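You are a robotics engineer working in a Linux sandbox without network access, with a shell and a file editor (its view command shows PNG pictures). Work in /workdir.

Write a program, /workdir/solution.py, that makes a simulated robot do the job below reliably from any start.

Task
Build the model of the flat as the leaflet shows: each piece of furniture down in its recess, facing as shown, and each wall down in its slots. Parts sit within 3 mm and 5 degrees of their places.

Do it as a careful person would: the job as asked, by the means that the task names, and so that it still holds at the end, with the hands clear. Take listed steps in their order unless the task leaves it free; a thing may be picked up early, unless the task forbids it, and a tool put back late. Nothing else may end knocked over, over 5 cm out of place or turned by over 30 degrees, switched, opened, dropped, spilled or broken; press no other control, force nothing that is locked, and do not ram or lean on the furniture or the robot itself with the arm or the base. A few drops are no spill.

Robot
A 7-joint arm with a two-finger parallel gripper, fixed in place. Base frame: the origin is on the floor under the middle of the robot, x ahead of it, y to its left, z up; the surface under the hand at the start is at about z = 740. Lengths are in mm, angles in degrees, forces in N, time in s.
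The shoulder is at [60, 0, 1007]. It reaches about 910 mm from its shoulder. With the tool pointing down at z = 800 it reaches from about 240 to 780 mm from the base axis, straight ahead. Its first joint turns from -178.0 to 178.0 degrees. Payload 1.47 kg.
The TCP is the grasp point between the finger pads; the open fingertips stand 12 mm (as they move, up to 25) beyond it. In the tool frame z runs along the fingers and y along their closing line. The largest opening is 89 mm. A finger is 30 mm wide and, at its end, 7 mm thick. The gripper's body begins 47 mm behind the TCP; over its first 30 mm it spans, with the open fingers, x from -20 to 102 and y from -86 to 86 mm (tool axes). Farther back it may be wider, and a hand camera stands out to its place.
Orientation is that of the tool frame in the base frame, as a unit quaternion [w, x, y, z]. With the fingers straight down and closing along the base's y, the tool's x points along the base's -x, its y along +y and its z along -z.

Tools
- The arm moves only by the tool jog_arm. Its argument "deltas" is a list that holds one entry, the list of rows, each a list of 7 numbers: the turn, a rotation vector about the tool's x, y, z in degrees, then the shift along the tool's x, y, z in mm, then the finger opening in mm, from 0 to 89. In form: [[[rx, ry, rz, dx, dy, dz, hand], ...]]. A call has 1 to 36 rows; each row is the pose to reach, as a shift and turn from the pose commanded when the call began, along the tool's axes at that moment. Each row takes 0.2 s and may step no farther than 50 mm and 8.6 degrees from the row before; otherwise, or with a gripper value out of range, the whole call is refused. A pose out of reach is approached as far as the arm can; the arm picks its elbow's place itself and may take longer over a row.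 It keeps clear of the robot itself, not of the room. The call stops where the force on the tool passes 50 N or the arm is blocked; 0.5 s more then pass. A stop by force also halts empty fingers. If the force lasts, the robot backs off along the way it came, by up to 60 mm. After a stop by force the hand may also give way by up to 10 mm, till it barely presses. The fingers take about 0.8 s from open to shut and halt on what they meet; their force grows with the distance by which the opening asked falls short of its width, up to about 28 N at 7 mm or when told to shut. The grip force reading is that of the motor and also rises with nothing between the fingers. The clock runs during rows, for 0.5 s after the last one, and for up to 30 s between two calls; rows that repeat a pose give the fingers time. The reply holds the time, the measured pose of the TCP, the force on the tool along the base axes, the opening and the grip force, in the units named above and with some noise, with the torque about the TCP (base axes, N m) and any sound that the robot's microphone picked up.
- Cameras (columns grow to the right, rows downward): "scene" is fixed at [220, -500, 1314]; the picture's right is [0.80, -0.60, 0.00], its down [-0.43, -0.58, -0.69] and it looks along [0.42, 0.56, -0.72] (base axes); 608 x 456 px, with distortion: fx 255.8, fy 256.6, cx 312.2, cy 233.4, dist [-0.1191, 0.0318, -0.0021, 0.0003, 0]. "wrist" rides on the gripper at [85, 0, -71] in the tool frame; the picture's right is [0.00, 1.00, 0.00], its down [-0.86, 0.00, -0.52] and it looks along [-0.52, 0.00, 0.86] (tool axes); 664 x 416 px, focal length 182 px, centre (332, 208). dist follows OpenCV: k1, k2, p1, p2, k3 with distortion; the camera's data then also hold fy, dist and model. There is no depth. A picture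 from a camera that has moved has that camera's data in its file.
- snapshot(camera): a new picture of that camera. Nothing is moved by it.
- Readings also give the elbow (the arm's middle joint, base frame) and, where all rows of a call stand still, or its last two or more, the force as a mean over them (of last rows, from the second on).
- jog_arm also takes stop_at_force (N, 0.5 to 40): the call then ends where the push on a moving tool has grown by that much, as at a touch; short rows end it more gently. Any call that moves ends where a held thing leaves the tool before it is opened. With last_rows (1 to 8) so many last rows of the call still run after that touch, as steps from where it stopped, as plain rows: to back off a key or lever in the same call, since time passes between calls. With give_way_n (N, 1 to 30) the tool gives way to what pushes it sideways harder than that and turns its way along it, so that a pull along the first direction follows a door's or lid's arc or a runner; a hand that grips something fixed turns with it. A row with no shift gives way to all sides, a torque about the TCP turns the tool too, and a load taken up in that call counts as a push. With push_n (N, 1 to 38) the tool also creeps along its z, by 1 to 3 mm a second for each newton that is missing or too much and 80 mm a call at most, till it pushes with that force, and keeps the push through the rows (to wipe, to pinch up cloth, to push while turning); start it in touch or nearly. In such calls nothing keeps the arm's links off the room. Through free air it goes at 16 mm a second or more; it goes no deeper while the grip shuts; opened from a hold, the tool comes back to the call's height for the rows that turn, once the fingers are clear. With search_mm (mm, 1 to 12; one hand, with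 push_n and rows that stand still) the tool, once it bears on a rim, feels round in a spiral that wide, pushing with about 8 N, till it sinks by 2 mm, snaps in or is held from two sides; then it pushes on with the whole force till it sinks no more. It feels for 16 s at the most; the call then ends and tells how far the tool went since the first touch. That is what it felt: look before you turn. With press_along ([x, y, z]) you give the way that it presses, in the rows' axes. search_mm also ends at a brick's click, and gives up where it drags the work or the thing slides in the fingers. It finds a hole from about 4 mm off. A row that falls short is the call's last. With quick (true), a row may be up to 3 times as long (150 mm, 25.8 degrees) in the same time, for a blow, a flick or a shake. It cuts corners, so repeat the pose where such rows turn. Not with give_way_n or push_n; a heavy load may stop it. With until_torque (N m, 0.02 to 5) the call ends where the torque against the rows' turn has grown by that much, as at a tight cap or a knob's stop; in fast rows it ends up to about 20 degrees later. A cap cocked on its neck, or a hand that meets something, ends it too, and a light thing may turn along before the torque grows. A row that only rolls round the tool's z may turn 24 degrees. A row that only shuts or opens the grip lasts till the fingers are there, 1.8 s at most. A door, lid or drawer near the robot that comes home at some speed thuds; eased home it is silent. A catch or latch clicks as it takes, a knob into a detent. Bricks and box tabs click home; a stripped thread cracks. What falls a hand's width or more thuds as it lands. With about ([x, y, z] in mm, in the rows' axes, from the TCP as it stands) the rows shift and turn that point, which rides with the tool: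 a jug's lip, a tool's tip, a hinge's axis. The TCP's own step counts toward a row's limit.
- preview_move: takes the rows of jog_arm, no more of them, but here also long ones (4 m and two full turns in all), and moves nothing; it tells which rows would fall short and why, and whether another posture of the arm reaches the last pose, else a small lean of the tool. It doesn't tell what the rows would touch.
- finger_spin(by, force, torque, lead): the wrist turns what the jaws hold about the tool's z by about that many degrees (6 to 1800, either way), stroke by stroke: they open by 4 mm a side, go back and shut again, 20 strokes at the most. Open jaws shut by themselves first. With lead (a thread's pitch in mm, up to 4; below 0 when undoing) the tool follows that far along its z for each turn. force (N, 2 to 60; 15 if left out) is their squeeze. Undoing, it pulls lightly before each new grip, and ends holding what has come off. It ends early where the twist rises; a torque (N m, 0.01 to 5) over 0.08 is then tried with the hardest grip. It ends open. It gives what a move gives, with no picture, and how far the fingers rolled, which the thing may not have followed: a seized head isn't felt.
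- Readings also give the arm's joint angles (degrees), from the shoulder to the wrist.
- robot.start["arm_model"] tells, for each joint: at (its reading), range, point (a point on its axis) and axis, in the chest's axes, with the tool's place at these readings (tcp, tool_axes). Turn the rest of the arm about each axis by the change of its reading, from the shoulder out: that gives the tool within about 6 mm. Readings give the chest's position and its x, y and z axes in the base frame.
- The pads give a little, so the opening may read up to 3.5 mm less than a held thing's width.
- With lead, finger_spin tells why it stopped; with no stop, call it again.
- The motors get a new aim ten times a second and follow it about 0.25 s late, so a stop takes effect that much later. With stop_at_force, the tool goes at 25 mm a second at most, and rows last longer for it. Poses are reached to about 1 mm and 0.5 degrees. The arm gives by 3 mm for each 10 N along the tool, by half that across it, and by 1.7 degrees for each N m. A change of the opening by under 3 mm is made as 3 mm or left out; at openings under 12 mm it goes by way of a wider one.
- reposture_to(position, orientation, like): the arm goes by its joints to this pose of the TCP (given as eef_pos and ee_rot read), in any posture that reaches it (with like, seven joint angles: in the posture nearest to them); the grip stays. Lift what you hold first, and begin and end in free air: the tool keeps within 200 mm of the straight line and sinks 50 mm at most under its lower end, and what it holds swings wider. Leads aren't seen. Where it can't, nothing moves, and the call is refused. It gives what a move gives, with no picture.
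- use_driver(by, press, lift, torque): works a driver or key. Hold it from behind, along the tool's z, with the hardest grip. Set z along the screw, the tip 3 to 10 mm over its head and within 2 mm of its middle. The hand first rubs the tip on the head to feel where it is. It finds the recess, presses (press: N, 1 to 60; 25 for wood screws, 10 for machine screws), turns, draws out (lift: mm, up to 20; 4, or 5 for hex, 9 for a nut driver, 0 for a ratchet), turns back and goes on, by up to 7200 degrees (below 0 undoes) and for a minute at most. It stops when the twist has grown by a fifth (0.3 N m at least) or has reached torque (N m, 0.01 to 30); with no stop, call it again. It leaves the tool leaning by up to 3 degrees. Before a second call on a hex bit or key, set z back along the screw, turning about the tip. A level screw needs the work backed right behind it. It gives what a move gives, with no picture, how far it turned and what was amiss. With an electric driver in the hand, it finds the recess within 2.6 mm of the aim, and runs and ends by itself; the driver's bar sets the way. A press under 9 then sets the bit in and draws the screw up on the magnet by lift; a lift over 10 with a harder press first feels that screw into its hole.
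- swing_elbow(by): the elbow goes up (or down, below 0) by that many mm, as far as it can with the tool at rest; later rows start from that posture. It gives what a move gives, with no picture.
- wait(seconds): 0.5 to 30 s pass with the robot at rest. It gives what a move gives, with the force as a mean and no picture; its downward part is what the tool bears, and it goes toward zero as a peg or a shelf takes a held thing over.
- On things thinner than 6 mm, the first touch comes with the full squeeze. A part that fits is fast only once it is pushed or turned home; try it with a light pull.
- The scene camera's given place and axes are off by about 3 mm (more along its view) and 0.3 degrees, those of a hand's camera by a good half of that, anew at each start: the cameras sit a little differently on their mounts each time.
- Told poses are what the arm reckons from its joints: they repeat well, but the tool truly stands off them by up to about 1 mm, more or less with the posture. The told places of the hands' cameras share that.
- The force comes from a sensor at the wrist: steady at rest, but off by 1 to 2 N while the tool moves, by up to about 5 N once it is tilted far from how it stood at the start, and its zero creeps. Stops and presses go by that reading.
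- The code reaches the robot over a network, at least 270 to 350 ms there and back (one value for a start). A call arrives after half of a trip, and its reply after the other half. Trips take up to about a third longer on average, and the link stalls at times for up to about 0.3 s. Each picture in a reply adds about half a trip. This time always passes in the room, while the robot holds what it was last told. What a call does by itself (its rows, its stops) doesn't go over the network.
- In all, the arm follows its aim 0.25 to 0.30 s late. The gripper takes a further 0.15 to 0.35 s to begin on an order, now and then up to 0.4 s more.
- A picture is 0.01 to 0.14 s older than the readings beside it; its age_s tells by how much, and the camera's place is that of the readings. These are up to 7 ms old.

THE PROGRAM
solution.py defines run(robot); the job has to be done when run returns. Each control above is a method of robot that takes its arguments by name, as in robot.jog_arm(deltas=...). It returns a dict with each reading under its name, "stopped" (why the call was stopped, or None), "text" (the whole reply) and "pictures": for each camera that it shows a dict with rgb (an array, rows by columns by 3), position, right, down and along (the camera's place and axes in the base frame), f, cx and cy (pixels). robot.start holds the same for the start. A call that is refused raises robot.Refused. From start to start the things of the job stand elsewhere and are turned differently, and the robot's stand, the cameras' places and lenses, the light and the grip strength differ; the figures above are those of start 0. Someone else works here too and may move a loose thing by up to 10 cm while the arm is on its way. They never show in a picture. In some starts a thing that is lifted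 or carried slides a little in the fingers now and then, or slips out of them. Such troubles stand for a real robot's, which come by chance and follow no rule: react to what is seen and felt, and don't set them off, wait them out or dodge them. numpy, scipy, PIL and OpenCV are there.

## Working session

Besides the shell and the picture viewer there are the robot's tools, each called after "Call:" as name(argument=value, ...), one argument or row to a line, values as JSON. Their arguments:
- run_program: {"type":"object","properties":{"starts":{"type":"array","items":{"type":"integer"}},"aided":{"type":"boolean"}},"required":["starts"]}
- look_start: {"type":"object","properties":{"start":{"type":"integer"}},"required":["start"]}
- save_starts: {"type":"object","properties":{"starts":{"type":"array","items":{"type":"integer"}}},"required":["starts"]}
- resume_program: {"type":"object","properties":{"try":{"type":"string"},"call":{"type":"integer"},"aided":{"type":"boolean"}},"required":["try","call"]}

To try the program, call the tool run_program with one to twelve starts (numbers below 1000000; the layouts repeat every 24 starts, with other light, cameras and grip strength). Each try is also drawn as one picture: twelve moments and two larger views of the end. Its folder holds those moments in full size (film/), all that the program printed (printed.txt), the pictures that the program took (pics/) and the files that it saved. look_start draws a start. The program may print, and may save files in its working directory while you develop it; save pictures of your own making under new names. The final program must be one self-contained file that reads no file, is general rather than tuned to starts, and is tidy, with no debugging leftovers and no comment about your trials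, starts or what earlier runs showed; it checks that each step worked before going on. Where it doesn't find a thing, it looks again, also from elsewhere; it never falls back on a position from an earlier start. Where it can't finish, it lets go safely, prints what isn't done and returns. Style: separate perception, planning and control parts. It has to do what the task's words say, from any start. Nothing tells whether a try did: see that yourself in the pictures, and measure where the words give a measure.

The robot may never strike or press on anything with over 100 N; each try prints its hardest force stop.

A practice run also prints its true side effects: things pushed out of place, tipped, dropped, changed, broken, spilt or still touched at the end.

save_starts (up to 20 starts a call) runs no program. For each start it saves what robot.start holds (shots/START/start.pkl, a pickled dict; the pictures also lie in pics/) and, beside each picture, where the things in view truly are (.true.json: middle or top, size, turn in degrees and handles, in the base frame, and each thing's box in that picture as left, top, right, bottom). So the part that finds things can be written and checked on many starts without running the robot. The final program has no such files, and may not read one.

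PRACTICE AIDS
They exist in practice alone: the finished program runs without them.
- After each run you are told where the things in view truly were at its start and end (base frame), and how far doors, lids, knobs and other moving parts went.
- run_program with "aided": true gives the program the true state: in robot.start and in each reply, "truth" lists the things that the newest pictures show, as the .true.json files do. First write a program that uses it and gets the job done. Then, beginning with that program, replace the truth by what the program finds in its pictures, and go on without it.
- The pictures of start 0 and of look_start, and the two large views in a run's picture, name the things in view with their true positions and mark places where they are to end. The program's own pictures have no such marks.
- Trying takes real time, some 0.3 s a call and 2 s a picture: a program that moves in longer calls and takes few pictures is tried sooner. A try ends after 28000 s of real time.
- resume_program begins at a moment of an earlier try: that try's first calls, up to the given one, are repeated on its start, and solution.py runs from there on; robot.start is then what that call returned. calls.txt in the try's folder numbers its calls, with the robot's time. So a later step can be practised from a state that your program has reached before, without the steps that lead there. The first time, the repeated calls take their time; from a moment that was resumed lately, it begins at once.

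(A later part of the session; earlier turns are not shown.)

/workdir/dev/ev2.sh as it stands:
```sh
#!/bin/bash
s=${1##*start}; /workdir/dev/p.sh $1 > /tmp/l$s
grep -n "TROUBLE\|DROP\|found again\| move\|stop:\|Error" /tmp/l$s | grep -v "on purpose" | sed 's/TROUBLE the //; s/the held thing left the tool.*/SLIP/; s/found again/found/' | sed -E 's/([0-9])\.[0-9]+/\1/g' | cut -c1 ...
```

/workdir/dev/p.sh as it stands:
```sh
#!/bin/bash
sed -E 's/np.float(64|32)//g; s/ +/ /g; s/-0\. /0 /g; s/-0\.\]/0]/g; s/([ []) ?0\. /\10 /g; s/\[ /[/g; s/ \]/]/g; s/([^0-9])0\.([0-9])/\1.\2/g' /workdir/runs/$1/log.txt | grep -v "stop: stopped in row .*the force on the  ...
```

```bash
cd /workdir && cat src/d_scene.py src/f_control.py src/b_kit.py src/b_zhand.py
```

```text
# ======================================================================================
# Perception: what is known of the table
# ======================================================================================

TABLE_AREA = (-630, 630, -215, 485)
WHOLE_TABLE = (-660, 660, -260, 480)
TABLE_TOP = -PLATE_SIZE[2]
ROOM = Boxes.spanning((*TABLE_AREA, TABLE_TOP - 40, TABLE_TOP), (-900, 900, 490, 600, -100, 900),
                      (690, 800, -900, 600, -100, 900))


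@dataclass
class Scene:
    """Where things are. The table's frame is where the plate stood at first, and `flooring` is
    how its top looked then.

    A part is loose (with its pose), seated (with its pose on the plate), lost (with the pose
    in which it was last seen), in the hand, or not seen yet. Each wall has its place in the rack.
    `mishaps` are the poses of the hand in which it couldn't take hold.
    """
    table: np.ndarray
    plate: np.ndarray
    leaflet: np.ndarray = None
    flooring: np.ndarray = None
    rack: np.ndarray = None
    loose: dict = field(default_factory=dict)
    seated: dict = field(default_factory=dict)
    lost: dict = field(default_factory=dict)
    racked: dict = field(default_factory=dict)
    mishaps: list = field(default_factory=list)
    surveyed: bool = False

    def poses(self):
        return {**self.loose, **{part: self.plate @ seat for part, seat in self.seated.items()}}

    def note(self, part, pose):
        """The part lies loose in this pose."""
        self.forget(part)
        self.loose[part] = pose

    def lose(self, part, pose):
        self.forget(part)
        self.lost[part] = pose

    def forget(self, part):
        for known in (self.loose, self.seated, self.lost):
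            known.pop(part, None)

    def on_table(self, part, pose):
        """Whether the part rests squarely on the table in this pose."""
        underside = carry(inverse(self.table) @ pose, part.shape.hull.corners())[:, 2].min()
        return abs(underside - TABLE_TOP) < 3 and np.abs(pose[2, :3]).max() > 0.999

    def in_rack(self):
        """The walls that stand in their rows, or did when they were last seen."""
        known = {**self.loose, **self.lost}
        return [part for part, place in self.racked.items()
                if part in known and abs((inverse(self.rack @ place) @ known[part])[1:3, 3]).max() < 4]

    def parts(self, *without):
        return sum((part.shape.blocks.at(pose) for part, pose in self.poses().items()
                    if part not in without), Boxes())

    def stands(self):
        return sum((boxes.at(pose) for boxes, pose in [(LEAFLET_BULK, self.leaflet), (RACK.blocks, self.rack)]
                    if pose is not None), Boxes())

    def floors(self):
        return ROOM.at(self.table) + PLATE.hull.at(self.plate)

    def screens(self, *without):
        """What may hide a thing from a camera."""
        return self.parts(*without) + self.stands() + PLATE.hull.grown(-0.05).at(self.plate)

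    def obstacles(self):
        lost = [part.shape.blocks.at(pose) for part, pose in self.lost.items()]
        return sum(lost, self.parts() + self.stands() + self.floors())

    def unsure(self):
        """Where things may stand that haven't been seen yet, or have been moved since."""
        if not self.surveyed:
            return (Boxes.spanning((*TABLE_AREA, TABLE_TOP, TABLE_TOP + 110)).at(self.table)
                    + LEAFLET_BULK.grown(15).at(self.leaflet))
        floor = self.table[2, 3] + TABLE_TOP
        return Boxes.spanning(*[np.c_[pose[:2, 3] - 110, pose[:2, 3] + 110].ravel().tolist()
                                + [floor, floor + part.shape.size[2] - 12]
                                for part, pose in {**self.loose, **self.lost}.items() if not part.is_wall])


# ======================================================================================
# Control
# ======================================================================================

class Trouble(Exception):
    """A step didn't work."""


class Arm:
    """The arm's controls, in terms of poses in the base frame."""

    def __init__(self, robot):
        self.robot = robot
        self.mount, self.offsets, self.settled = np.eye(4), [], True
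        self._note(robot.start)
        self.aim, self.ask = self.pose, self.opening

    def _note(self, reply):
        w, x, y, z = reply["ee_rot"]
        self.pose = shift(*reply["eef_pos"])
        self.pose[:3, :3] = Rotation.from_quat([x, y, z, w]).as_matrix()
        self.opening, self.joints = reply["opening"], np.array(reply["joint angles"], float)
        self.force = np.array(reply.get("mean force", reply["force"]), float)
        self.stopped, self.text = reply["stopped"], reply["text"]
        log("    stop:", self.stopped[:110], self.force) if self.stopped else None
        if self.stopped and "left the tool" in self.stopped:
            self.aim = self.pose
            raise Trouble("the part slipped out of the fingers")

    def _aim_after_stop(self, path):
        """A touch leaves the aim on the path, as far along as the tool got."""
        if "row's line" not in self.text:
            return self.pose
        fine = [pose for a, b in zip(path, path[1:]) for pose in [a] + line(a, b, 0.1, 0.1)]
        return min(fine, key=lambda pose: np.linalg.norm((pose - self.pose)[:3, 3]))

    def follow(self, poses, **guards):
        """Runs through closely spaced poses. Tells whether it got to the last one."""
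        self.settled = True
        for first in range(0, len(poses), 18):
            path = poses[first:first + 18]
            rows = [[*map(float, untwist(inverse(self.aim) @ pose)), float(self.ask)] for pose in path]
            self._note(self.robot.jog_arm(deltas=[rows], **guards))
            if self.stopped:
                self.aim = self._aim_after_stop([self.aim] + path)
                return False
            self.aim = path[-1]
        return True

    def go(self, goal, step=30.0, **guards):
        return self.follow(line(self.aim, goal, step, 6.0) + [goal], **guards)

    def lower(self, goal, step=5.0, force=4):
        """Goes gently, and stops at a touch."""
        return self.go(goal, step, stop_at_force=force)

    def rest(self, rows=2):
        return self.follow([self.aim] * rows)

    def set_opening(self, opening):
        opening = float(np.clip(opening, 0, WIDEST))
        if opening != self.ask or abs(opening - self.opening) > 3:
            self.ask = opening
            self.rest(3)

    def reposture(self, goal):
        """Goes to the pose by the joints, elbow up."""
        x, y, z, w = map(float, Rotation.from_matrix(goal[:3, :3]).as_quat())
        self.settled = False
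        try:
            self._note(self.robot.reposture_to(
                position=[float(v) for v in goal[:3, 3]], orientation=[w, x, y, z],
                like=[float(angle) for angle in posture(goal, -50)]))
        except self.robot.Refused:
            return self._swing(goal)
        self.aim = self.pose if self.stopped else goal
        return not self.stopped

    def _swing(self, goal):
        """Takes the way that the joints would take, in short straight steps."""
        log("  swing by rows")
        stops = [self.aim, *map(tool_at, np.linspace(self.joints, posture(goal, -50), 12)[1:-1]), goal]
        return self.follow([pose for a, b in zip(stops, stops[1:]) for pose in line(a, b, 30, 6)] + [goal])

    def look(self, camera="wrist"):
        if not self.settled:
            self.rest(1)
        picture = self.robot.snapshot(camera=camera)["pictures"][camera]
        if camera == "scene":
            return View(picture)
        return self._wrist_view(picture)

    def _wrist_view(self, picture):
        """The camera's told place is tied to the hand's, so that both tell of the same room."""
        self.offsets.append(np.array(picture["position"]) - carry(self.pose, CAMERA[:3, 3]))
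        view = View(dict(picture, position=picture["position"] - np.median(self.offsets, axis=0)))
        view.put_on_hand(self.opening, self.mount)
        return view


# ======================================================================================
# The kit: the parts' shapes, and their places as the leaflet shows them
# ======================================================================================

class Shape:
    """A thing made of coloured blocks (colour, x0, x1, y0, y1, z0, z1), standing on z = 0.

    Its front looks along -y. `paint` lies flush in the blocks' faces. From these come the
    sample points on its edges and faces that pictures are compared with.
    """

    def __init__(self, blocks, paint=(), step=3.0):
        self.blocks = Boxes.spanning(*[block[1:] for block in blocks])
        corners = self.blocks.corners()
        self.low, self.high = corners.min(0), corners.max(0)
        self.size = self.high - self.low
        self.hull = Boxes.spanning(np.c_[self.low, self.high])
        self.weight_point = np.average(self.blocks.centres, axis=0, weights=self.blocks.halves.prod(1))
        self.colour_names = np.array([block[0] for block in [*blocks, *paint]] + [""])
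        self.spans = np.reshape([block[1:] for block in [*blocks, *paint]], (-1, 3, 2))
        self.edge_points, self.edge_ways = self._sample_edges(step)
        self.edge_light = np.zeros_like(self.edge_ways)
        self.face_points, self.face_normals, self.face_colours = self._sample_faces(step)

    def colour_at(self, points):
        inside = ((points[:, None] > self.spans[..., 0])
                  & (points[:, None] < self.spans[..., 1])).all(2)
        last = inside.shape[1] - 1 - inside[:, ::-1].argmax(1)
        return self.colour_names[np.where(inside[:, :len(self.blocks)].any(1), last, -1)]

    def _sample_edges(self, step):
        points, ways, axes = [], [], np.eye(3)
        for span, (a, b, c) in itertools.product(self.spans, [(0, 1, 2), (1, 2, 0), (2, 0, 1)]):
            if span[a, 1] - span[a, 0] < 4:
                continue
            for u, v in itertools.product(span[b], span[c]):
                line = np.outer(spread(span[a, 0] + 1, span[a, 1] - 1, min(step, np.ptp(span[a]) / 8)), axes[a])
                line += u * axes[b] + v * axes[c]
                around = np.array([self.colour_at(line + 0.1 * (i * axes[b] + j * axes[c]))
                                   for i in (-1, 1) for j in (-1, 1)]).T
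                real = [list(row).count("") % 2 == 1 or ("" in row and len(set(row)) > 2)
                        for row in around]
                points += list(line[real])
                ways += [axes[a]] * sum(real)
        points, first = np.unique(np.round(points, 2), axis=0, return_index=True)
        return points, np.array(ways)[first]

    def _sample_faces(self, step):
        points, normals = [], []
        for span, axis, side in itertools.product(self.spans[:len(self.blocks)], range(3), (0, 1)):
            ticks = [[span[k, side]] if k == axis else spread(*span[k], step) for k in range(3)]
            grid = np.array(list(itertools.product(*ticks)))
            normal = np.eye(3)[axis] * (2 * side - 1)
            bare = grid[self.colour_at(grid + 0.1 * normal) == ""]
            points += list(bare)
            normals += [normal] * len(bare)
        points, normals = np.array(points), np.array(normals)
        return points, normals, self.colour_at(points - 0.1 * normals)


RECESSES = [(-85, 103, 120, 24), (-105, 40, 80, 32), (15, 80, 24, 70), (62, 104, 38, 22),
            (122, 75, 46, 80), (119, -20, 52, 24), (10, -69, 34, 88), (-137, -75, 16, 70),
            (60, -105, 34, 20), (130, -82, 30, 66)]
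ROUND_RECESS = (-65, -70, 14)
SLOTS = [(-153, 65.5, 5.7, 83), (-153, -71.5, 5.7, 71), (153, 0, 5.7, 200), (0, 123, 260, 5.7),
         (-72.5, -123, 135, 5.7), (75, -123, 90, 5.7), (35, 76.5, 5.7, 61), (35, -57.5, 5.7, 99),
         (46, -40, 10, 5.7), (118, -40, 46, 5.7)]
PLATE_SIZE = (340, 280, 27.3)
FLOOR_SIZE = (312, 252)
PLAY = 0.4


class Plate:
    """The model's base. Its origin is the middle of its top, x to the right, y to the back."""

    def __init__(self):
        length, width, height = PLATE_SIZE
        self.blocks = self.hull = Boxes.spanning(
            (-length / 2, length / 2, -width / 2, width / 2, -height, 0))
        holes = np.concatenate([self._outline(*hole, PLAY) for hole in RECESSES + SLOTS] + [self._circle()])
        holes = holes[(np.abs(holes[:, 0] + holes[:, 1])[:, :2] < np.divide(FLOOR_SIZE, 2)).all(1)]
        floor, rim = self._outline(0, 0, *FLOOR_SIZE, 0), self._outline(0, 0, length, width, 0)
        floor = floor[self.brightness(*(floor[:, 0] - 3 * floor[:, 1]).T[:2]) > 0.5]
        self.edge_points, outward = np.concatenate([holes, floor, rim]).transpose(1, 0, 2)
        self.edge_ways = np.cross(UP, outward)
        self.edge_light = outward * np.repeat([1, -1, 0], [len(holes), len(floor), len(rim)])[:, None]

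    @staticmethod
    def _outline(x, y, length, width, more):
        """Points on a rectangle, each with the way out of it."""
        samples = []
        for axis, sign in itertools.product((0, 1), (-1, 1)):
            outward, along = np.eye(3)[axis] * sign, np.eye(3)[1 - axis]
            across, reach = (length, width)[axis] / 2 + more, (width, length)[axis] / 2 - 1.5
            samples += [([x, y, 0] + outward * across + along * place, outward) for place in spread(-reach, reach, 4)]
        return np.array(samples)

    @staticmethod
    def _circle():
        x, y, radius = ROUND_RECESS
        angles = spread(0, 2 * np.pi, 0.3)
        outward = np.c_[np.cos(angles), np.sin(angles), 0 * angles]
        return np.stack([[x, y, 0] + outward * (radius + PLAY), outward], 1)

    @staticmethod
    def brightness(x, y):
        """How light the empty plate is at these places, from 0 to 1."""
        floor = (np.abs(x) < FLOOR_SIZE[0] / 2) & (np.abs(y) < FLOOR_SIZE[1] / 2)
        light = np.where(floor, np.where(x < 35, 1.0, np.where(y > -40, 0.8, 0.6)), 0.3)
        for cx, cy, length, width in RECESSES + SLOTS:
            light[(np.abs(x - cx) < length / 2) & (np.abs(y - cy) < width / 2)] = 0.1
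        light[np.hypot(x - ROUND_RECESS[0], y - ROUND_RECESS[1]) < ROUND_RECESS[2]] = 0.1
        return light


PLATE = Plate()


# ======================================================================================
# The hand's shape
# ======================================================================================

WIDEST = 89.0
CAMERA = shift(85, 0, -70) @ turn(y=-31.13) @ turn(z=90)


def tip_reach(opening):
    """How far the fingertips stand beyond the TCP."""
    return float(np.interp(opening, [0, 6, 16, 24, 34, 46, 55, 70, 89],
                           [24.1, 24.6, 25.1, 25.1, 24.5, 23.2, 21.8, 18.5, 12.2]))


def finger_boxes(opening):
    tip, inner = tip_reach(opening), opening / 2
    spans = []
    for side in (-1, 1):
        for half, near, far, low, high in [(15.5, 0, 7, 0, 40), (8.5, 7, 11.5, 9, 40),
                                           (13, 1, 19, 38, 66), (9, 17, 34, 43, 72),
                                           (9, 32, 50, 52, 92)]:
            spans.append((-half, half, side * (inner + near), side * (inner + far),
                          tip - high, tip - low))
    return Boxes.spanning(*spans)


PALM = Boxes.spanning((-26, 35, -52, 52, -100, -46.5))
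HAND_BODY = PALM + Boxes.spanning((-40, 40, -52, 52, -190, -85), (-62, -30, -22, 22, -128, -83),
                                  (35, 80, -10, 10, -128, -78), (76, 112, -18, 18, -102, -58),
                                  (-55, 55, -55, 55, -300, -190))


def hand_boxes(opening):
    return finger_boxes(opening) + HAND_BODY


def hand_outline(opening):
    """What of the hand stands in the wrist camera's way, with room for the mount's play."""
    return (finger_boxes(opening) + PALM).grown(np.array([2.5, 2.0, 2.5]))
```

```bash
cd /workdir && dev/ev2.sh 026_start6; echo; dev/ev2.sh 026_start8
```

```text
| 25: move kitchen counter seat .3 | 39: DROP kitchen counter .4 [151 37 40] | 51: found kitchen counter [.05 -.09 -46 498 350 767] | 52: move kitchen counter seat .3 | 79: move kitchen island seat .3 | 92: DROP kitchen island .51 [212 -22 29] | 104: found kitchen island [0 0 -139 493 271 740] | 105: move kitchen island seat 1 | 131: move tv unit seat .6 | 141: stop: stopped in row 5: SLIP | 142:part slipped out of the fingers | 153: found tv unit [0 0 142 503 103 739] | 154: move tv unit seat .6 | 167: DROP tv unit .73 [-10 -92 29] | 186: found tv unit [84 -37 -33 375 590 772] | 187:tv unit can't be reached | 241:tv unit isn't to be found (x2) | 298: move coffee table seat .6 | 310: DROP coffee table .97 [-56 -62 29] | 327: found coffee table [9 -24 -35 278 433 766] | 328: move coffee table aside 2 | 346: move coffee table seat .6 | 371: move sofa seat 2 | 384: DROP sofa .82 [54 -81 30] | 396: found sofa [.1 .1 -98 342 341 766] | 397: move sofa seat .6 | 414:sofa met something on its way down (x2) | 428: move sofa seat .6 | 445:sofa met something on its way down (x2) | 459: move sofa seat .6 | 476:sofa met something on its way down (x2) | 490: move sofa seat .6 |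 507:sofa met something on its way down (x2) | 520: move desk seat .4 | 533: DROP desk .82 [119 98 29] | 545: found desk [-15 -103 5 542 395 789] | 546: move desk aside 6 | 565: move desk seat .4 | 567:desk has been moved | 578: found desk [75 59 59 401 175 750] | 579: move desk aside 4 | 599: move desk seat .4 | 628: move washstand aside .7 | 646: move washstand aside .3 (x11) | 844: move bathtub seat .5 | 856: DROP bathtub .5 [291 -113 39] | 868: found bathtub [0 0 -42 497 143 739] | 869: move bathtub seat .5 | 894: move bed seat 3 | 907: DROP bed .52 [162 86 49] | 962:bed isn't to be found | 973: found bed [0 0 107 540 261 740] | 974: move bed seat 2 | 1006: move wardrobe seat .3 | 1018: DROP wardrobe .59 [256 -28 50] | 1030: found wardrobe [15 179 0 528 234 821] | 1031: move wardrobe aside 3 | 1050: move wardrobe aside 2 (x3) | 1112: move wardrobe seat .3 | 1140: move larder seat .4 | 1152: DROP larder .77 [75 96 70] | 1207:larder isn't to be found (x3) | 1394:bathtub isn't to be found | 1446:wardrobe isn't to be found | 1447: move sofa seat .6 | 1464:plate isn't where it was | 1466:TROUBLE out of time 

| 26: move kitchen counter seat .3 | 39: DROP kitchen counter .89 [-50 106 29] | 47:kitchen counter met something on its way down | 56: move kitchen counter seat .3 | 83: move kitchen island seat .3 | 96: DROP kitchen island .37 [126 16 29] | 108: found kitchen island [.17 -.02 50 485 -81 766] | 109: move kitchen island seat .3 | 135: move tv unit seat .6 | 148: DROP tv unit .88 [-88 -39 30] | 167: found tv unit [69 71 67 503 155 767] | 168:tv unit can't be reached | 179: found tv unit [-.8 -.18 -7 427 129 766] | 180: move tv unit seat .6 | 206: move coffee table seat .6 | 218: DROP coffee table .58 [-38 38 59] | 255: found coffee table [1 -.48 -32 506 88 766] | 256: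 move coffee table seat .6 | 281: move sofa seat .6 | 294: DROP sofa .84 [54 -77 29] | 306: found sofa [-.13 .5 -172 387 1 766] | 307: move sofa seat .6 | 335: move desk seat .4 | 348: DROP desk .65 [183 46 29] | 360: found desk [-44 98 -98 546 -138 750] | 361: move desk aside 5 | 380: move desk seat .6 | 412: move washstand seat .4 | 424: DROP washstand .99 [62 -106 49] | 442: found washstand [-10 10 89 363. -17 764] | 443: move washstand aside 1 | 464: move washstand seat .3 | 489: move bathtub seat .5 | 501: DROP bathtub .69 [251 -65 29] | 513: found bathtub [0 0 52 405 -204 739] | 514: move bathtub seat .5 | 541: move bed seat 3 | 554: DROP bed .8 [202 80 50] | 566: found bed [0 0 -89 551 -150 739] | 567: move bed seat 3 | 599: move wardrobe seat .3 | 611: DROP wardrobe .36 [317 60 90] | 623: found wardrobe [70 -67 -67 514 -238 751] | 624: move wardrobe aside 4 | 648: move wardrobe aside 3 | 666: move wardrobe aside 2 | 686: move wardrobe seat .3 | 698: stop: SLIP | 699:part slipped out of the fingers | 710: found wardrobe [-37 175 0 448 -157 821] | 711: move wardrobe aside 2 (x4) | 786: move wardrobe seat .3 | 817: move larder seat .3 | 829: DROP larder .75 [100 77 59] | 843: found larder [77 -45 -2 564 64 793] | 844:larder can't be reached | 857: found larder [77 -45 -2 564 64 793] | 858:larder can't be reached | 871: found larder [77 -45 -2 564 64 793] | 872:larder can't be reached | 935: found larder [77 -45 -2 564 64 793] | 936: move long inner wall seat .6 | 952:long inner wall met something on its way down (x2) | 966: found long inner wall [0 -.01 -9 521 350 747] | 967: move long inner wall seat .6 | 983:long inner wall met something on its way down (x2) | 997: found long inner wall [0 -.01 -8 522 350 747] | 998: move long inner wall seat .6 | 1013:long inner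 wall doesn't sit well in the fingers | 1021: found long inner wall [0 -.01 -8 522 350 747] | 1022: move long inner wall seat .6 | 1037:long inner wall doesn't sit well in the fingers | 1045: found long inner wall [-5 .46 -8 521 349 747] | 1046: move long inner wall seat 1 | 1062:long inner wall met something on its way down (x2) | 1075: found long inner wall [0 -.01 -8 522 350 747] | 1076: move short inner wall seat 3 | 1101: move side wall seat 2 | 1126: move entrance wall seat .9 | 1151: move balcony wall seat .4 | 1166:balcony wall doesn't sit well in the fingers | 1174: found balcony wall [0 -.01 -9 539 469 747] | 1175: move balcony wall seat .4 | 1200: move back wall seat 1 | 1238: move long inner wall seat .5 | 1254:long inner wall met something on its way down (x2) | 1268: found long inner wall [0 -.01 -8 522 351 747] | 1269: move long inner wall seat .5 | 1285:long inner wall met something on its way down (x2) | 1299: found long inner wall [0 -.01 -8 523 350 747] | 1300: move long inner wall seat .5 | 1312:long inner wall doesn't sit well in the fingers | 1320: found long inner wall [0 -.01 -8 524 350 747] | 1321: move long inner wall seat .5 | 1337:long inner wall met something on its way down (x2) | 1351: found long inner wall [0 -.01 -8 525 350 747] | 1352: move long inner wall seat .5 | 1368:long inner wall met something on its way down 
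```

```bash
cd /workdir && sed -n 160,190p /tmp/l6 | cut -c1-170; echo ...; sed -n 620,668p /tmp/l6 | grep -v "view\|TRUTH" | cut -c1-170
```

```text
 grip 16.0 of 16.0 [-.54 .49 -.09] tilt .16 [0 0 34.4]
 view 56
 hold ref 99
 TRUTH-est in tool axes [1.14 .68 -.29] yaw .4 tilt 0 est .1 h 50.0
 view 57
 hold 99 of 99
 TRUTH-est in tool axes [1.41 -.56 -.33] yaw .4 tilt 0 est .1 h 50.0
 DROP tv unit .73 [-10.76 -92.56 29.81]
TROUBLE dropped on purpose
tv unit
 @call 202 cpu 72 wall 385
 view 58
 view 59
 places [((.49), 308.0, 365.0, 762.0), ((.17), 354.0, 559.0, 762.0)]
 view 60
 view 61
 view 62
 fallen .35 .75 .24 97
 fallen .37 .75 .26 97
 view 63
 view 64
 view 65
 fallen .46 .68 .06 87
 fallen .56 .71 .05 91
 seated 1.0 .8 .94 14215 up .9 .79
 seated .5 .81 .85 16057 up .7 .84
 found again tv unit [84.41 -37.4 -33.59 375.71 590.78 772.81]
TROUBLE the tv unit can't be reached
tv unit
 @call 225 cpu 90 wall 434
 view 66
...
 insert .5 [0 -.02 -.02 -.73 .51 .5] [-.16 -.11 .45]
 seated .5 .93 .89 1244 up 2.8 .93
washstand
 @call 798 cpu 273 wall 1559
 sight [0 0 -.38 -.21 .13 .02] .8 .88
 handles -1 ((19.133158), (32.5))
 move washstand aside .7
 sight [0 0 -.12 .06 -.33 .01] .87 .84
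 sight [0 0 .12 -.08 .01 .03] .91 .59
 grip 19.9 of 20.0 [.46 -1.14 -.25] tilt .11 [0 0. 28.1]
 hold ref 48
 hold 48 of 48
 hold 46 of 48
 put down [-.24 -.02 -.15 .55 -.03 .91]
washstand
 @call 821 cpu 276 wall 1603
 move washstand aside .3
 sight [0 0 -.42 .29 -.09 .01] .97 .9
 sight [0 0 .16 -.51 -.09 .03] .93 .77
 grip 19.9 of 20.0 [.29 -.98 -.2] tilt .32 [0 0. 28.1]
 hold ref 45
 hold 45 of 45
 hold 45 of 45
 put down [-.14 -.04 -.14 .6 .2 .73]
washstand
 @call 838 cpu 277 wall 1632
 move washstand aside .3
 sight [0 0 -.43 .34 .06 .02] .98 .9
 sight [0 0 .19 .06 -.09 .07] .93 .73
```

```bash
cd /workdir && cat src/d_tumbled.py src/d_spotting.py
```

```text
# ======================================================================================
# Perception: parts that have fallen, by their outlines against the table and the plate
# ======================================================================================

HALF_PLATE = np.divide(PLATE_SIZE[:2], 2)
FLIPS = (np.eye(4), turn(x=180), turn(y=180), turn(z=180))


def see_flooring(views, plate):
    """The tones of the empty plate's top at 2 mm a pixel: the lowest and the highest round each place."""
    x, y = np.meshgrid(*[np.arange(-half, half + 1, 2) for half in HALF_PLATE])
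    points = carry(plate, np.dstack([x, y, 0 * x]))
    seen = np.array([view.sees(points.reshape(-1, 3), Boxes()).reshape(x.shape) for view in views])
    tones = np.array([read_pixels(view.tones, view.project(points)) for view in views])
    tones[~seen & seen.any(0)] = np.nan
    return np.array([spread_out(np.nanmedian(tones, axis=0), np.ones((5, 5))) for spread_out in (cv2.erode, cv2.dilate)])


def in_any_light(tones, colours):
    """How well the tones go with any of the colours, lit or shaded."""
    return np.max([likeness(tones, colour, shaded) for colour in set(colours) for shaded in (False, True)], axis=0)


def evidence_for(part, colours, view, scene):
    """For each colour and pixel: up to 1 where it shows a part of that colour rather than what
    should be there, and down to -1 where it shows the bare table or plate."""
    tones = cv2.GaussianBlur(view.tones, (0, 0), 0.7)
    on_table, on_plate = view.meets(scene.table, TABLE_TOP), view.meets(scene.plate, 0)
    table = ((on_table > np.add(TABLE_AREA[::2], 5)) & (on_table < np.add(TABLE_AREA[1::2], -5))).all(2)
    plate = (np.abs(on_plate) < HALF_PLATE - 2).all(2)
    low, high = (read_pixels(bound, (on_plate + HALF_PLATE) / 2) for bound in scene.flooring)
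    miss = np.maximum(low - tones, 0) / [0.1, 0.15, 0.6] + np.maximum(tones - high, 0) / [0.1, 0.15, 0.3]
    usual = np.where(plate, 1 / (1 + (miss ** 2).sum(2) ** 2 / 50),
                     np.maximum(likeness(tones, "table"), likeness(tones, "shadow")))
    things = [(other.shape.blocks.grown(3).at(pose), other.shape.face_colours, True)
              for other, pose in scene.poses().items() if other is not part]
    things += [(PLATE.hull.grown(3).at(scene.plate), ["brown"], ~plate)]
    things += [] if scene.rack is None else [(RACK.blocks.grown(3).at(scene.rack), ["walnut", "oak"], True)]
    bare = np.ones_like(plate)
    for boxes, its_colours, where in things:
        there = (view.covered(boxes) > 0) & where
        usual[there] = np.maximum(usual[there], in_any_light(tones[there], its_colours))
        bare &= ~there
    known = (table | plate) & (view.covered(view.hand + LEAFLET_BULK.grown(5).at(scene.leaflet)) == 0)
    own = np.array([in_any_light(tones, [colour]) for colour in colours])
    evidence = np.where(bare, (1 - usual) * (0.4 + 0.6 * own) - usual * (1 - own), 0.7 * (1 - usual) * own)
    return np.pad(np.float32(evidence * known), [(0, 0), (1, 1), (1, 1)])


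class Evidence:
    """What some views tell for a part or against it, in any pose."""

    def __init__(self, part, views, scene):
        self.shape, self.scene, self.views = part.shape, scene, views
        shape, self.random = part.shape, np.random.default_rng(0)
        some = self.random.permutation(len(shape.face_points))[:300]
        colours, self.colours = np.unique(shape.face_colours[some], return_inverse=True)
        self.maps = [evidence_for(part, colours, view, scene) for view in views]
        self.points = shape.face_points[some] - shape.hull.centres[0]
        self.ways = unit(self.random.normal(size=(400, 3)))
        self.shown = np.array([~shape.blocks.grown(-0.05).hide(shape.face_points[some], 1e5 * way)
                               * np.maximum(shape.face_normals[some] @ way, 0) for way in self.ways])

    def places(self, area, count):
        """The points in an area round which the views agree best that the part is there."""
        cell = 5
        x, y = np.meshgrid(np.arange(*area[:2], cell), np.arange(*area[2:], cell))
        layers = [carry(self.scene.table, np.dstack([x, y, 0 * x + z])) for z in range(-25, 90, cell)]
        pictures, votes = [maps.max(0) for maps in self.maps], np.zeros((len(layers), *x.shape))
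        for layer, points in zip(votes, layers):
            each = np.array([read_pixels(picture, view.project(points) + 1) for view, picture in zip(self.views, pictures)])
            layer += np.maximum(0, (each + 2 * np.minimum(each, 0)).sum(0) / (1 + np.abs(each).sum(0)))
        votes, size = ndimage.gaussian_filter(votes, 8 / cell, mode="constant"), int(self.shape.size.max() / cell)
        peaks = np.argwhere((votes == ndimage.maximum_filter(votes, (50, 2 * size, 2 * size))) & (votes > 0.08))
        peaks = sorted(peaks, key=lambda peak: -votes[tuple(peak)])[:count]
        log("   places", [(round(votes[z, y, x], 2), *np.round(layers[z][y, x]).tolist()) for z, y, x in peaks])
        return [layers[z][y, x] for z, y, x in peaks]

    def score(self, axes, middles):
        """The mean evidence on the part's faces, for many poses at once."""
        points, total = self.points @ axes.transpose(0, 2, 1) + middles[:, None], 0
        for view, maps in zip(self.views, self.maps):
            shown = self.shown[(((view.eye - middles)[:, None] @ axes)[:, 0] @ self.ways.T).argmax(1)]
            pixels = np.clip(view.project(points) + 1.5, 0, np.array(maps.shape[:0:-1]) - 1).astype(int)
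            total += (maps[self.colours, pixels[..., 1], pixels[..., 0]] * shown).mean(1) * 4 / len(self.views)
        local = carry(inverse(self.scene.plate), points)
        floor = np.where((np.abs(local[..., :2]) < HALF_PLATE - 3).all(2), -3, TABLE_TOP)
        return total - 0.1 * np.maximum(floor - local[..., 2], 0).mean(1)

    def poses(self, point, count=8):
        """Poses near the point that the evidence speaks for, no two alike: the best of many
        random ones, each improved by ever smaller random steps."""
        shape, random = self.shape, self.random
        axes = Rotation.from_quat(random.normal(size=(3000, 4))).as_matrix()
        middles = point + random.normal(size=(3000, 3)) * np.array([1, 1, 0.5]) * shape.size.max() / 6
        scores = self.score(axes, middles)
        for k, step in enumerate(np.geomspace(14, 1.5, 140)):
            keep = np.argsort(-scores)[:max(60, 400 - 5 * k)]
            axes, middles, scores = axes[keep], middles[keep], scores[keep]
            moves = step * random.normal(size=(len(keep), 6)) * (random.random((len(keep), 6)) < 0.5)
            trial = axes @ Rotation.from_rotvec(moves[:, :3], degrees=True).as_matrix(), middles + 0.5 * moves[:, 3:]
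            new = self.score(*trial)
            better = new > scores
            axes[better], middles[better], scores[better] = trial[0][better], trial[1][better], new[better]
        poses = []
        for k in np.argsort(-scores):
            pose = np.r_[np.c_[axes[k], middles[k]], [[0, 0, 0, 1]]] @ shift(*-shape.hull.centres[0])
            if len(poses) < count and all(displacement(shape, pose, other) > 7 for other in poses):
                poses.append(pose)
        return poses

    def of(self, pose):
        return self.score(pose[None, :3, :3], carry(pose, self.shape.hull.centres))[0]


def squarely(shape, pose):
    """The nearest pose in which one of the shape's faces is level."""
    axis, middle = np.abs(pose[2, :3]).argmax(), carry(pose, shape.hull.centres[0])
    nearest_up = pose[:3, axis] * np.sign(pose[2, axis])
    correction = turn(*np.degrees(np.arccos(min(1, nearest_up[2]))) * unit(np.cross(nearest_up, UP)))
    return shift(*middle) @ correction @ shift(*-middle) @ pose


def spot_fallen(part, point, views, scene):
    """The best sighting of a part that lies anyhow near the point."""
    shape, evidence, screens = part.shape, Evidence(part, views, scene), scene.screens(part)
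    middle = shift(*shape.hull.centres[0])

    def best_of(poses):
        found = [examine(shape, pose, views, screens, TOPPLED, (7, 5, 3, 2, 1.5)) for pose in poses]
        return max(found, key=lambda sighting: sighting.score + evidence.of(sighting.pose))

    poses = evidence.poses(point)
    best = best_of(poses + [squarely(shape, pose) for pose in poses])
    for changes in (FLIPS, [np.eye(4), *map(twist, 4 * np.r_[np.eye(6), -np.eye(6)])]):
        best = best_of([best.pose @ middle @ change @ inverse(middle) for change in changes])
        log("   fallen", best.edges, best.colours, evidence.of(best.pose), round(lean(best.pose)))
    pose = squarely(shape, best.pose)
    underside = carry(inverse(scene.table) @ pose, shape.hull.corners())[:, 2].min()
    flat = examine(shape, raised(pose, TABLE_TOP - underside), views, screens)
    return flat if flat.edges > best.edges - 0.08 and displacement(shape, flat.pose, best.pose) < 8 else best


# ======================================================================================
# Perception: the parts, loose, held and seated
# ======================================================================================

def examine_both_ways(shape, pose, views, screens):
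    return max((examine(shape, spun(shape, pose, yaw), views, screens) for yaw in (0, 180)),
               key=lambda sighting: sighting.score)


def spot(parts, views, scene, area):
    """Adds to the scene those of the parts that stand upright in an area of the table, the surest first."""
    while views:
        screens = scene.screens()
        ground = Ground(views, scene.table, area, screens)
        found = [(examine_both_ways(part.shape, pose, views, screens), part)
                 for part in parts if part not in scene.poses()
                 for pose in search(part.shape, ground, TABLE_TOP, screens, 4)]
        log("   spot", [(p.name[-6:], round(s.edges, 2), round(s.colours, 2), round(s.pixels)) for s, p in sorted(found, key=lambda q: -q[0].score)[:6]])
        found = sorted([pair for pair in found if pair[0].score > 0.55 and pair[0].pixels > 120],
                       key=lambda pair: -pair[0].score)
        known = len(scene.loose)
        for sighting, part in found:
            if (part not in scene.loose and sighting.score > found[0][0].score - 0.12
                    and part.shape.hull.at(sighting.pose).gap(scene.parts(), 1) > -2):
                scene.note(part, sighting.pose)
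        if len(scene.loose) == known:
            return


def has_gone(part, scene, view):
    """Whether the view shows the part's place, and shows it without the part."""
    pose, screens = scene.loose[part], scene.screens(part)
    match, pixels = colour_match(part.shape, pose, [view], screens)
    return pixels > 250 and match < 0.35 and examine(part.shape, pose, [view], screens, windows=(3, 1.5)).edges < 0.6


def examine_rack(pose, rows, views, scene):
    """How well the rack's own block is seen in this pose, with walls in these of its rows."""
    screens = scene.parts(*scene.in_rack()) + PLATE.hull.at(scene.plate) + boards(rows).grown([6, 6, 0]).at(pose)
    return examine(RACK, pose, views, screens, STANDING)


def boards(rows):
    return Boxes.spanning(*[(-length / 2, length / 2, y - 3, y + 3, 0, 100) for length, y in rows])


def find_rack(views, scene, area, rows):
    """The pose of the rack, from the tops of the walls in those of its rows that are full."""
    tops = Shape([("slate", -length / 2, length / 2, y - 3, y + 3, 99, 100) for length, y in rows], step=3.0)
    screens = scene.parts(*scene.in_rack()) + PLATE.hull.at(scene.plate)
    ground = Ground(views, scene.table, area, screens)
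    poses = [examine(tops, pose, views, screens, STANDING, (6, 4, 3)).pose
             for pose in search(tops, ground, TABLE_TOP + RACK_LIFT, screens, 3)]
    sightings = [examine(tops, slide_to_ends(rows, pose, views, screens), views, screens, STANDING) for pose in poses]
    log("  rack", [(round(s.score, 2), round(examine_rack(s.pose, rows, views, scene).score, 2)) for s in sightings])
    return max(sightings, key=lambda seen: seen.score + examine_rack(seen.pose, rows, views, scene).score, default=None)


def slide_to_ends(rows, pose, views, screens, reach=40):
    """Shifts walls, each (length, y), lengthwise till their dark tops end as in the pictures."""
    offsets, evidence = np.arange(-reach, reach + 1), 0
    for length, y in rows:
        xs = np.arange(-length / 2 - reach, length / 2 + reach) + 0.5
        points = carry(pose, np.c_[xs, 0 * xs + y, 0 * xs + 100.1])
        dark, weight = 0 * xs, 1e-3
        for view in views:
            tones = read_pixels(view.tones, view.project(points))
            sharp = view.sees(points, screens) * (200 / np.linalg.norm(points - view.eye, axis=1)) ** 4
            dark += sharp * (likeness(tones, "slate") - 0.55)
            weight += sharp
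        evidence += np.convolve(dark / weight, np.ones(int(length)), "valid")
    return pose @ shift(x=offsets[np.argmax(evidence - 0.02 * np.abs(offsets))])


def slide_along(shape, pose, views, screens, reach=30):
    """Shifts a single wall lengthwise to where the views bear it out best."""
    return max((pose @ shift(x=offset) for offset in sorted(range(-reach, reach + 1), key=abs)),
               key=lambda trial: tally(shape, trial, views, screens))


def examine_row(shape, place, views, screens):
    """A sighting of a wall in its row of the rack, where it may lean and may have shifted."""
    sightings = []
    for angle in (0, 3, -3, 6, -6):
        pose = place @ shift(z=RACK_DEPTH / 2) @ turn(x=angle) @ shift(z=-RACK_DEPTH / 2)
        pose = examine(shape, pose, views, screens, (0.01, 0.01, 1, 0.01, 1, 0.01)).pose
        sightings.append(examine(shape, slide_along(shape, pose, views, screens), views, screens, STANDING))
    return max(sightings, key=lambda sighting: sighting.score)


def openings_match(part, pose, views, screens):
    """How well a wall's doors and windows are where the pictures show them."""
    x, z = np.meshgrid(spread(part.shape.low[0] + 3, part.shape.high[0] - 3, 3), spread(30, 86, 4))
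    points = np.c_[x.ravel(), 0 * x.ravel(), z.ravel()]
    colours, total, weight = part.shape.colour_at(points), 0.0, 1e-6
    for view in views:
        eye = carry(inverse(pose), view.eye)
        face = carry(pose, points + [0, 3 * np.sign(eye[1]), 0])
        seen = view.sees(face, screens)
        if seen.any():
            tones = read_pixels(view.tones, view.project(face[seen]))
            white, pane = likeness(tones, "white", True), likeness(tones, "pane", True)
            area = abs(eye[1]) / np.linalg.norm(eye - points[seen], axis=1) ** 3 * 1e5
            total += area @ np.select([colours[seen] == "pane", colours[seen] == ""],
                                      [pane - white, 1 - pane - 2 * white], 0)
            weight += area.sum()
    return total / weight


def sort_walls(walls, rack, rows, views):
    """Which of the walls stands in which row of the rack, and which way round."""
    matches, poses = np.full((len(rows), len(walls)), -9.0), {}
    for (i, (length, y)), (j, part) in itertools.product(enumerate(rows), enumerate(walls)):
        if part.shape.size[0] == length:
            others = boards(rows[:i] + rows[i + 1:]).at(rack)
            ways = [rack @ shift(y=y) @ turn(z=yaw) for yaw in (0, 180)]
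            matches[i, j], poses[i, j] = max(((openings_match(part, pose, views, others), pose) for pose in ways),
                                             key=lambda option: option[0])
    return {walls[j]: inverse(rack) @ poses[i, j] for i, j in zip(*linear_sum_assignment(-matches))}


def handles_show(part, pose, view, screens):
    """How clearly handles stand out on the long face that is turned to the camera, and at
    what height. None where that face isn't seen well."""
    across, height = np.array(part.handles)[:, 0], part.handles[0][1]
    (end, front, top), eye = part.shape.high, carry(inverse(pose), view.eye)
    lowest = min(z for z in (height, top - height) if z > 20) - 4
    xs, zs = spread(2 - end, end - 2, 0.7), np.arange(lowest - 20, height + 4.1, 0.5)
    x, z = np.meshgrid(xs, zs)
    points = carry(pose, np.stack([x, np.full_like(x, np.sign(eye[1]) * (front + 0.7)), z], -1))
    if (abs(eye[1]) - front < 0.3 * np.linalg.norm(eye - height * UP)
            or not view.sees(points[::4, ::4].reshape(-1, 3), screens).all()):
        return None
    face, offsets = read_pixels(np.float32(view.rgb), view.project(points)), np.abs(xs[:, None] - across).min(1)
    contrast = ndimage.uniform_filter1d(face[:, offsets < 4].mean(1) - face[:, offsets > 6].mean(1), 5, axis=0)
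    plain = zs < lowest - 4
    size = np.linalg.norm(contrast - np.median(contrast[plain], axis=0), axis=1)
    best = np.argmax(size * (zs > lowest))
    return size[best] / (1 + size[plain].mean()), zs[best]


def locate_plate(views, scene, held):
    """The plate's exact pose in these views, or None where it isn't about where it was."""
    screens = (scene.parts() + held).grown(1.5) + scene.stands()
    best = Fit(scene.plate)
    for x, y in [(0, 0), (3, 0), (-3, 0), (0, 3), (0, -3), (5, 5), (-5, 5), (5, -5), (-5, -5)]:
        fit = fit_pose(PLATE, scene.plate @ shift(x, y), views, [0.4, 0.4, 1, 3, 3, 1], screens, (4, 3, 2, 1.5))
        if fit.share > best.share + 0.05:
            best = fit
        if best.share > 0.85 or fit.count < 60:
            break
    log("  plate", untwist(inverse(scene.plate) @ best.pose), best.count, best.share)
    if best.count < 60 and (best.count < 40 or best.share < 0.8):
        return scene.plate
    return best.pose if best.share > 0.6 else None


def gripped_pose(part, pose, views, screens):
    """The pose of a part that has just been gripped. The views from the way down tell its
    height, and the last one how the pads have shifted it."""
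    if part.is_wall:
        return examine(part.shape, pose, views[-1:], screens, (0.01, 0.01, 2, 0.01, 2, 0.01), (3, 2, 1.5)).pose
    pose = examine(part.shape, pose, views, screens, (0.01, 0.01, 1, 2, 2, 1), (3, 2, 1.5)).pose
    return examine(part.shape, pose, views[-1:], screens, (0.01, 0.01, 2, 2, 2, 0.01), (3, 2, 1.5)).pose


def turned_pose(part, guesses, view, screens):
    """The pose in the hand of a part that was gripped askew, and may have turned in the fingers."""
    sightings = [examine(part.shape, view.tool @ guess, [view], screens, PROPPED) for guess in guesses]
    log("  turned", [(round(s.edges, 2), untwist(inverse(view.tool @ g) @ s.pose)) for s, g in zip(sightings, guesses)])
    return inverse(view.tool) @ max(sightings, key=lambda sighting: sighting.score).pose


# The ways in which a part may slide between the pads, the plainest first: how far it may turn
# and shift in the tool's frame, and from which steps (x, z, turn) to start looking.
SLIDES = [
    ((0.05, 0.05, 0.1, 0.05, 0.2, 6), [(0, z, 0) for z in (0, 3, 6, 10, 15)]),
    ((0.05, 0.05, 0.1, 4, 0.2, 0.05), [(0, 0, 0)]),
    ((0.05, 4, 0.1, 4, 0.2, 6), list(itertools.product((0, -4, 4), (0, 6), (0, -7, 7, -15, 15)))),
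]


class Hold:
    """A part in the hand: its pose in the tool's frame, kept up to date from the wrist camera."""

    def __init__(self, part, pose, opening, view, screens):
        self.part, self.pose, self.opening = part, pose, opening
        self.outline = as_seen(part.shape, view.tool @ pose, view, screens)
        log("  hold ref", len(self.outline.edge_points))

    def update(self, view, screens):
        """Follows a slide between the pads. Tells whether the part's pose in them is still known."""
        if len(self.outline.edge_points) < 15:
            return True
        pose = self._unmoved(view, screens) if self.part.is_wall else self._followed(view, screens)
        if pose is not None:
            fit = fit_pose(self.outline, pose, [view], (0.03, 0.01, 0.3, 0.01, 0.5, 0.01), screens, (2, 1.5), view.tool)
            self.pose = inverse(view.tool) @ fit.pose
        return pose is not None

    def _unmoved(self, view, screens):
        """A wall is seen edge on: a slide shows, but not which way it went."""
        pose = view.tool @ self.pose
        fit = fit_pose(self.outline, pose, [view], (0.3, 0.01, 0.3, 0.05, 0.5, 8), screens, (3, 2, 1.5), view.tool)
        drop = (fit.pose - pose)[:3, 3] @ view.tool[:3, 2]
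        log("  wall hold", drop, fit.share)
        return pose if drop < 2.5 and fit.share > 0.7 else None

    def _followed(self, view, screens):
        outline, count = self.outline, len(self.outline.edge_points)
        best = (tally(outline, view.tool @ self.pose, [view], screens), view.tool @ self.pose)
        for slack, steps in SLIDES:
            starts = [view.tool @ shift(x, 0, z) @ turn(y=angle) @ self.pose for x, z, angle in steps]
            poses = [fit_pose(outline, start, [view], slack, screens, frame=view.tool).pose for start in starts]
            other = max(((tally(outline, pose, [view], screens), pose) for pose in poses), key=lambda pair: pair[0])
            if other[0] > best[0] + 7 + 0.05 * count:
                log("  SLID", untwist(inverse(view.tool) @ other[1] @ inverse(self.pose))[[1, 3, 5]], best[0], other[0])
                best = other
        log("  hold", best[0], "of", count)
        return best[1] if best[0] > 0.1 * count else None


def examine_seat(part, seat, views, scene):
    """A sighting of a part about its seat, and whether it is down in it."""
    shape, screens = part.shape, scene.screens(part)
    down = examine(shape, seat, views, screens, (1 if part.is_wall else 0.01, 0.01, 2, 2, 2, 0.01))
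    tilts = [(0, 0), (0, 2), (0, -2)] if part.is_wall else [(0, 0), (10, 0), (-10, 0), (0, 4), (0, -4)]
    up = max((examine(shape, raised(seat, part.depth / (2 if any(tilt) else 1)) @ turn(*tilt), views, screens, PROPPED)
              for tilt in tilts), key=lambda sighting: sighting.edges)
    rise = carry(inverse(seat) @ up.pose, shape.hull.corners()[::2])[:, 2].max()
    offset = np.linalg.norm(carry(down.pose - seat, shape.hull.centres[0]))
    log("  seated", round(offset, 1), down.edges, down.colours, round(down.pixels), "up", round(rise, 1), up.edges)
    if up.edges > down.edges + 0.1 and rise > 0.75 * RECESS_DEPTH:
        return up, False
    return down, offset < 3.5 and (down.edges > 0.55 or down.score > 0.43)
```

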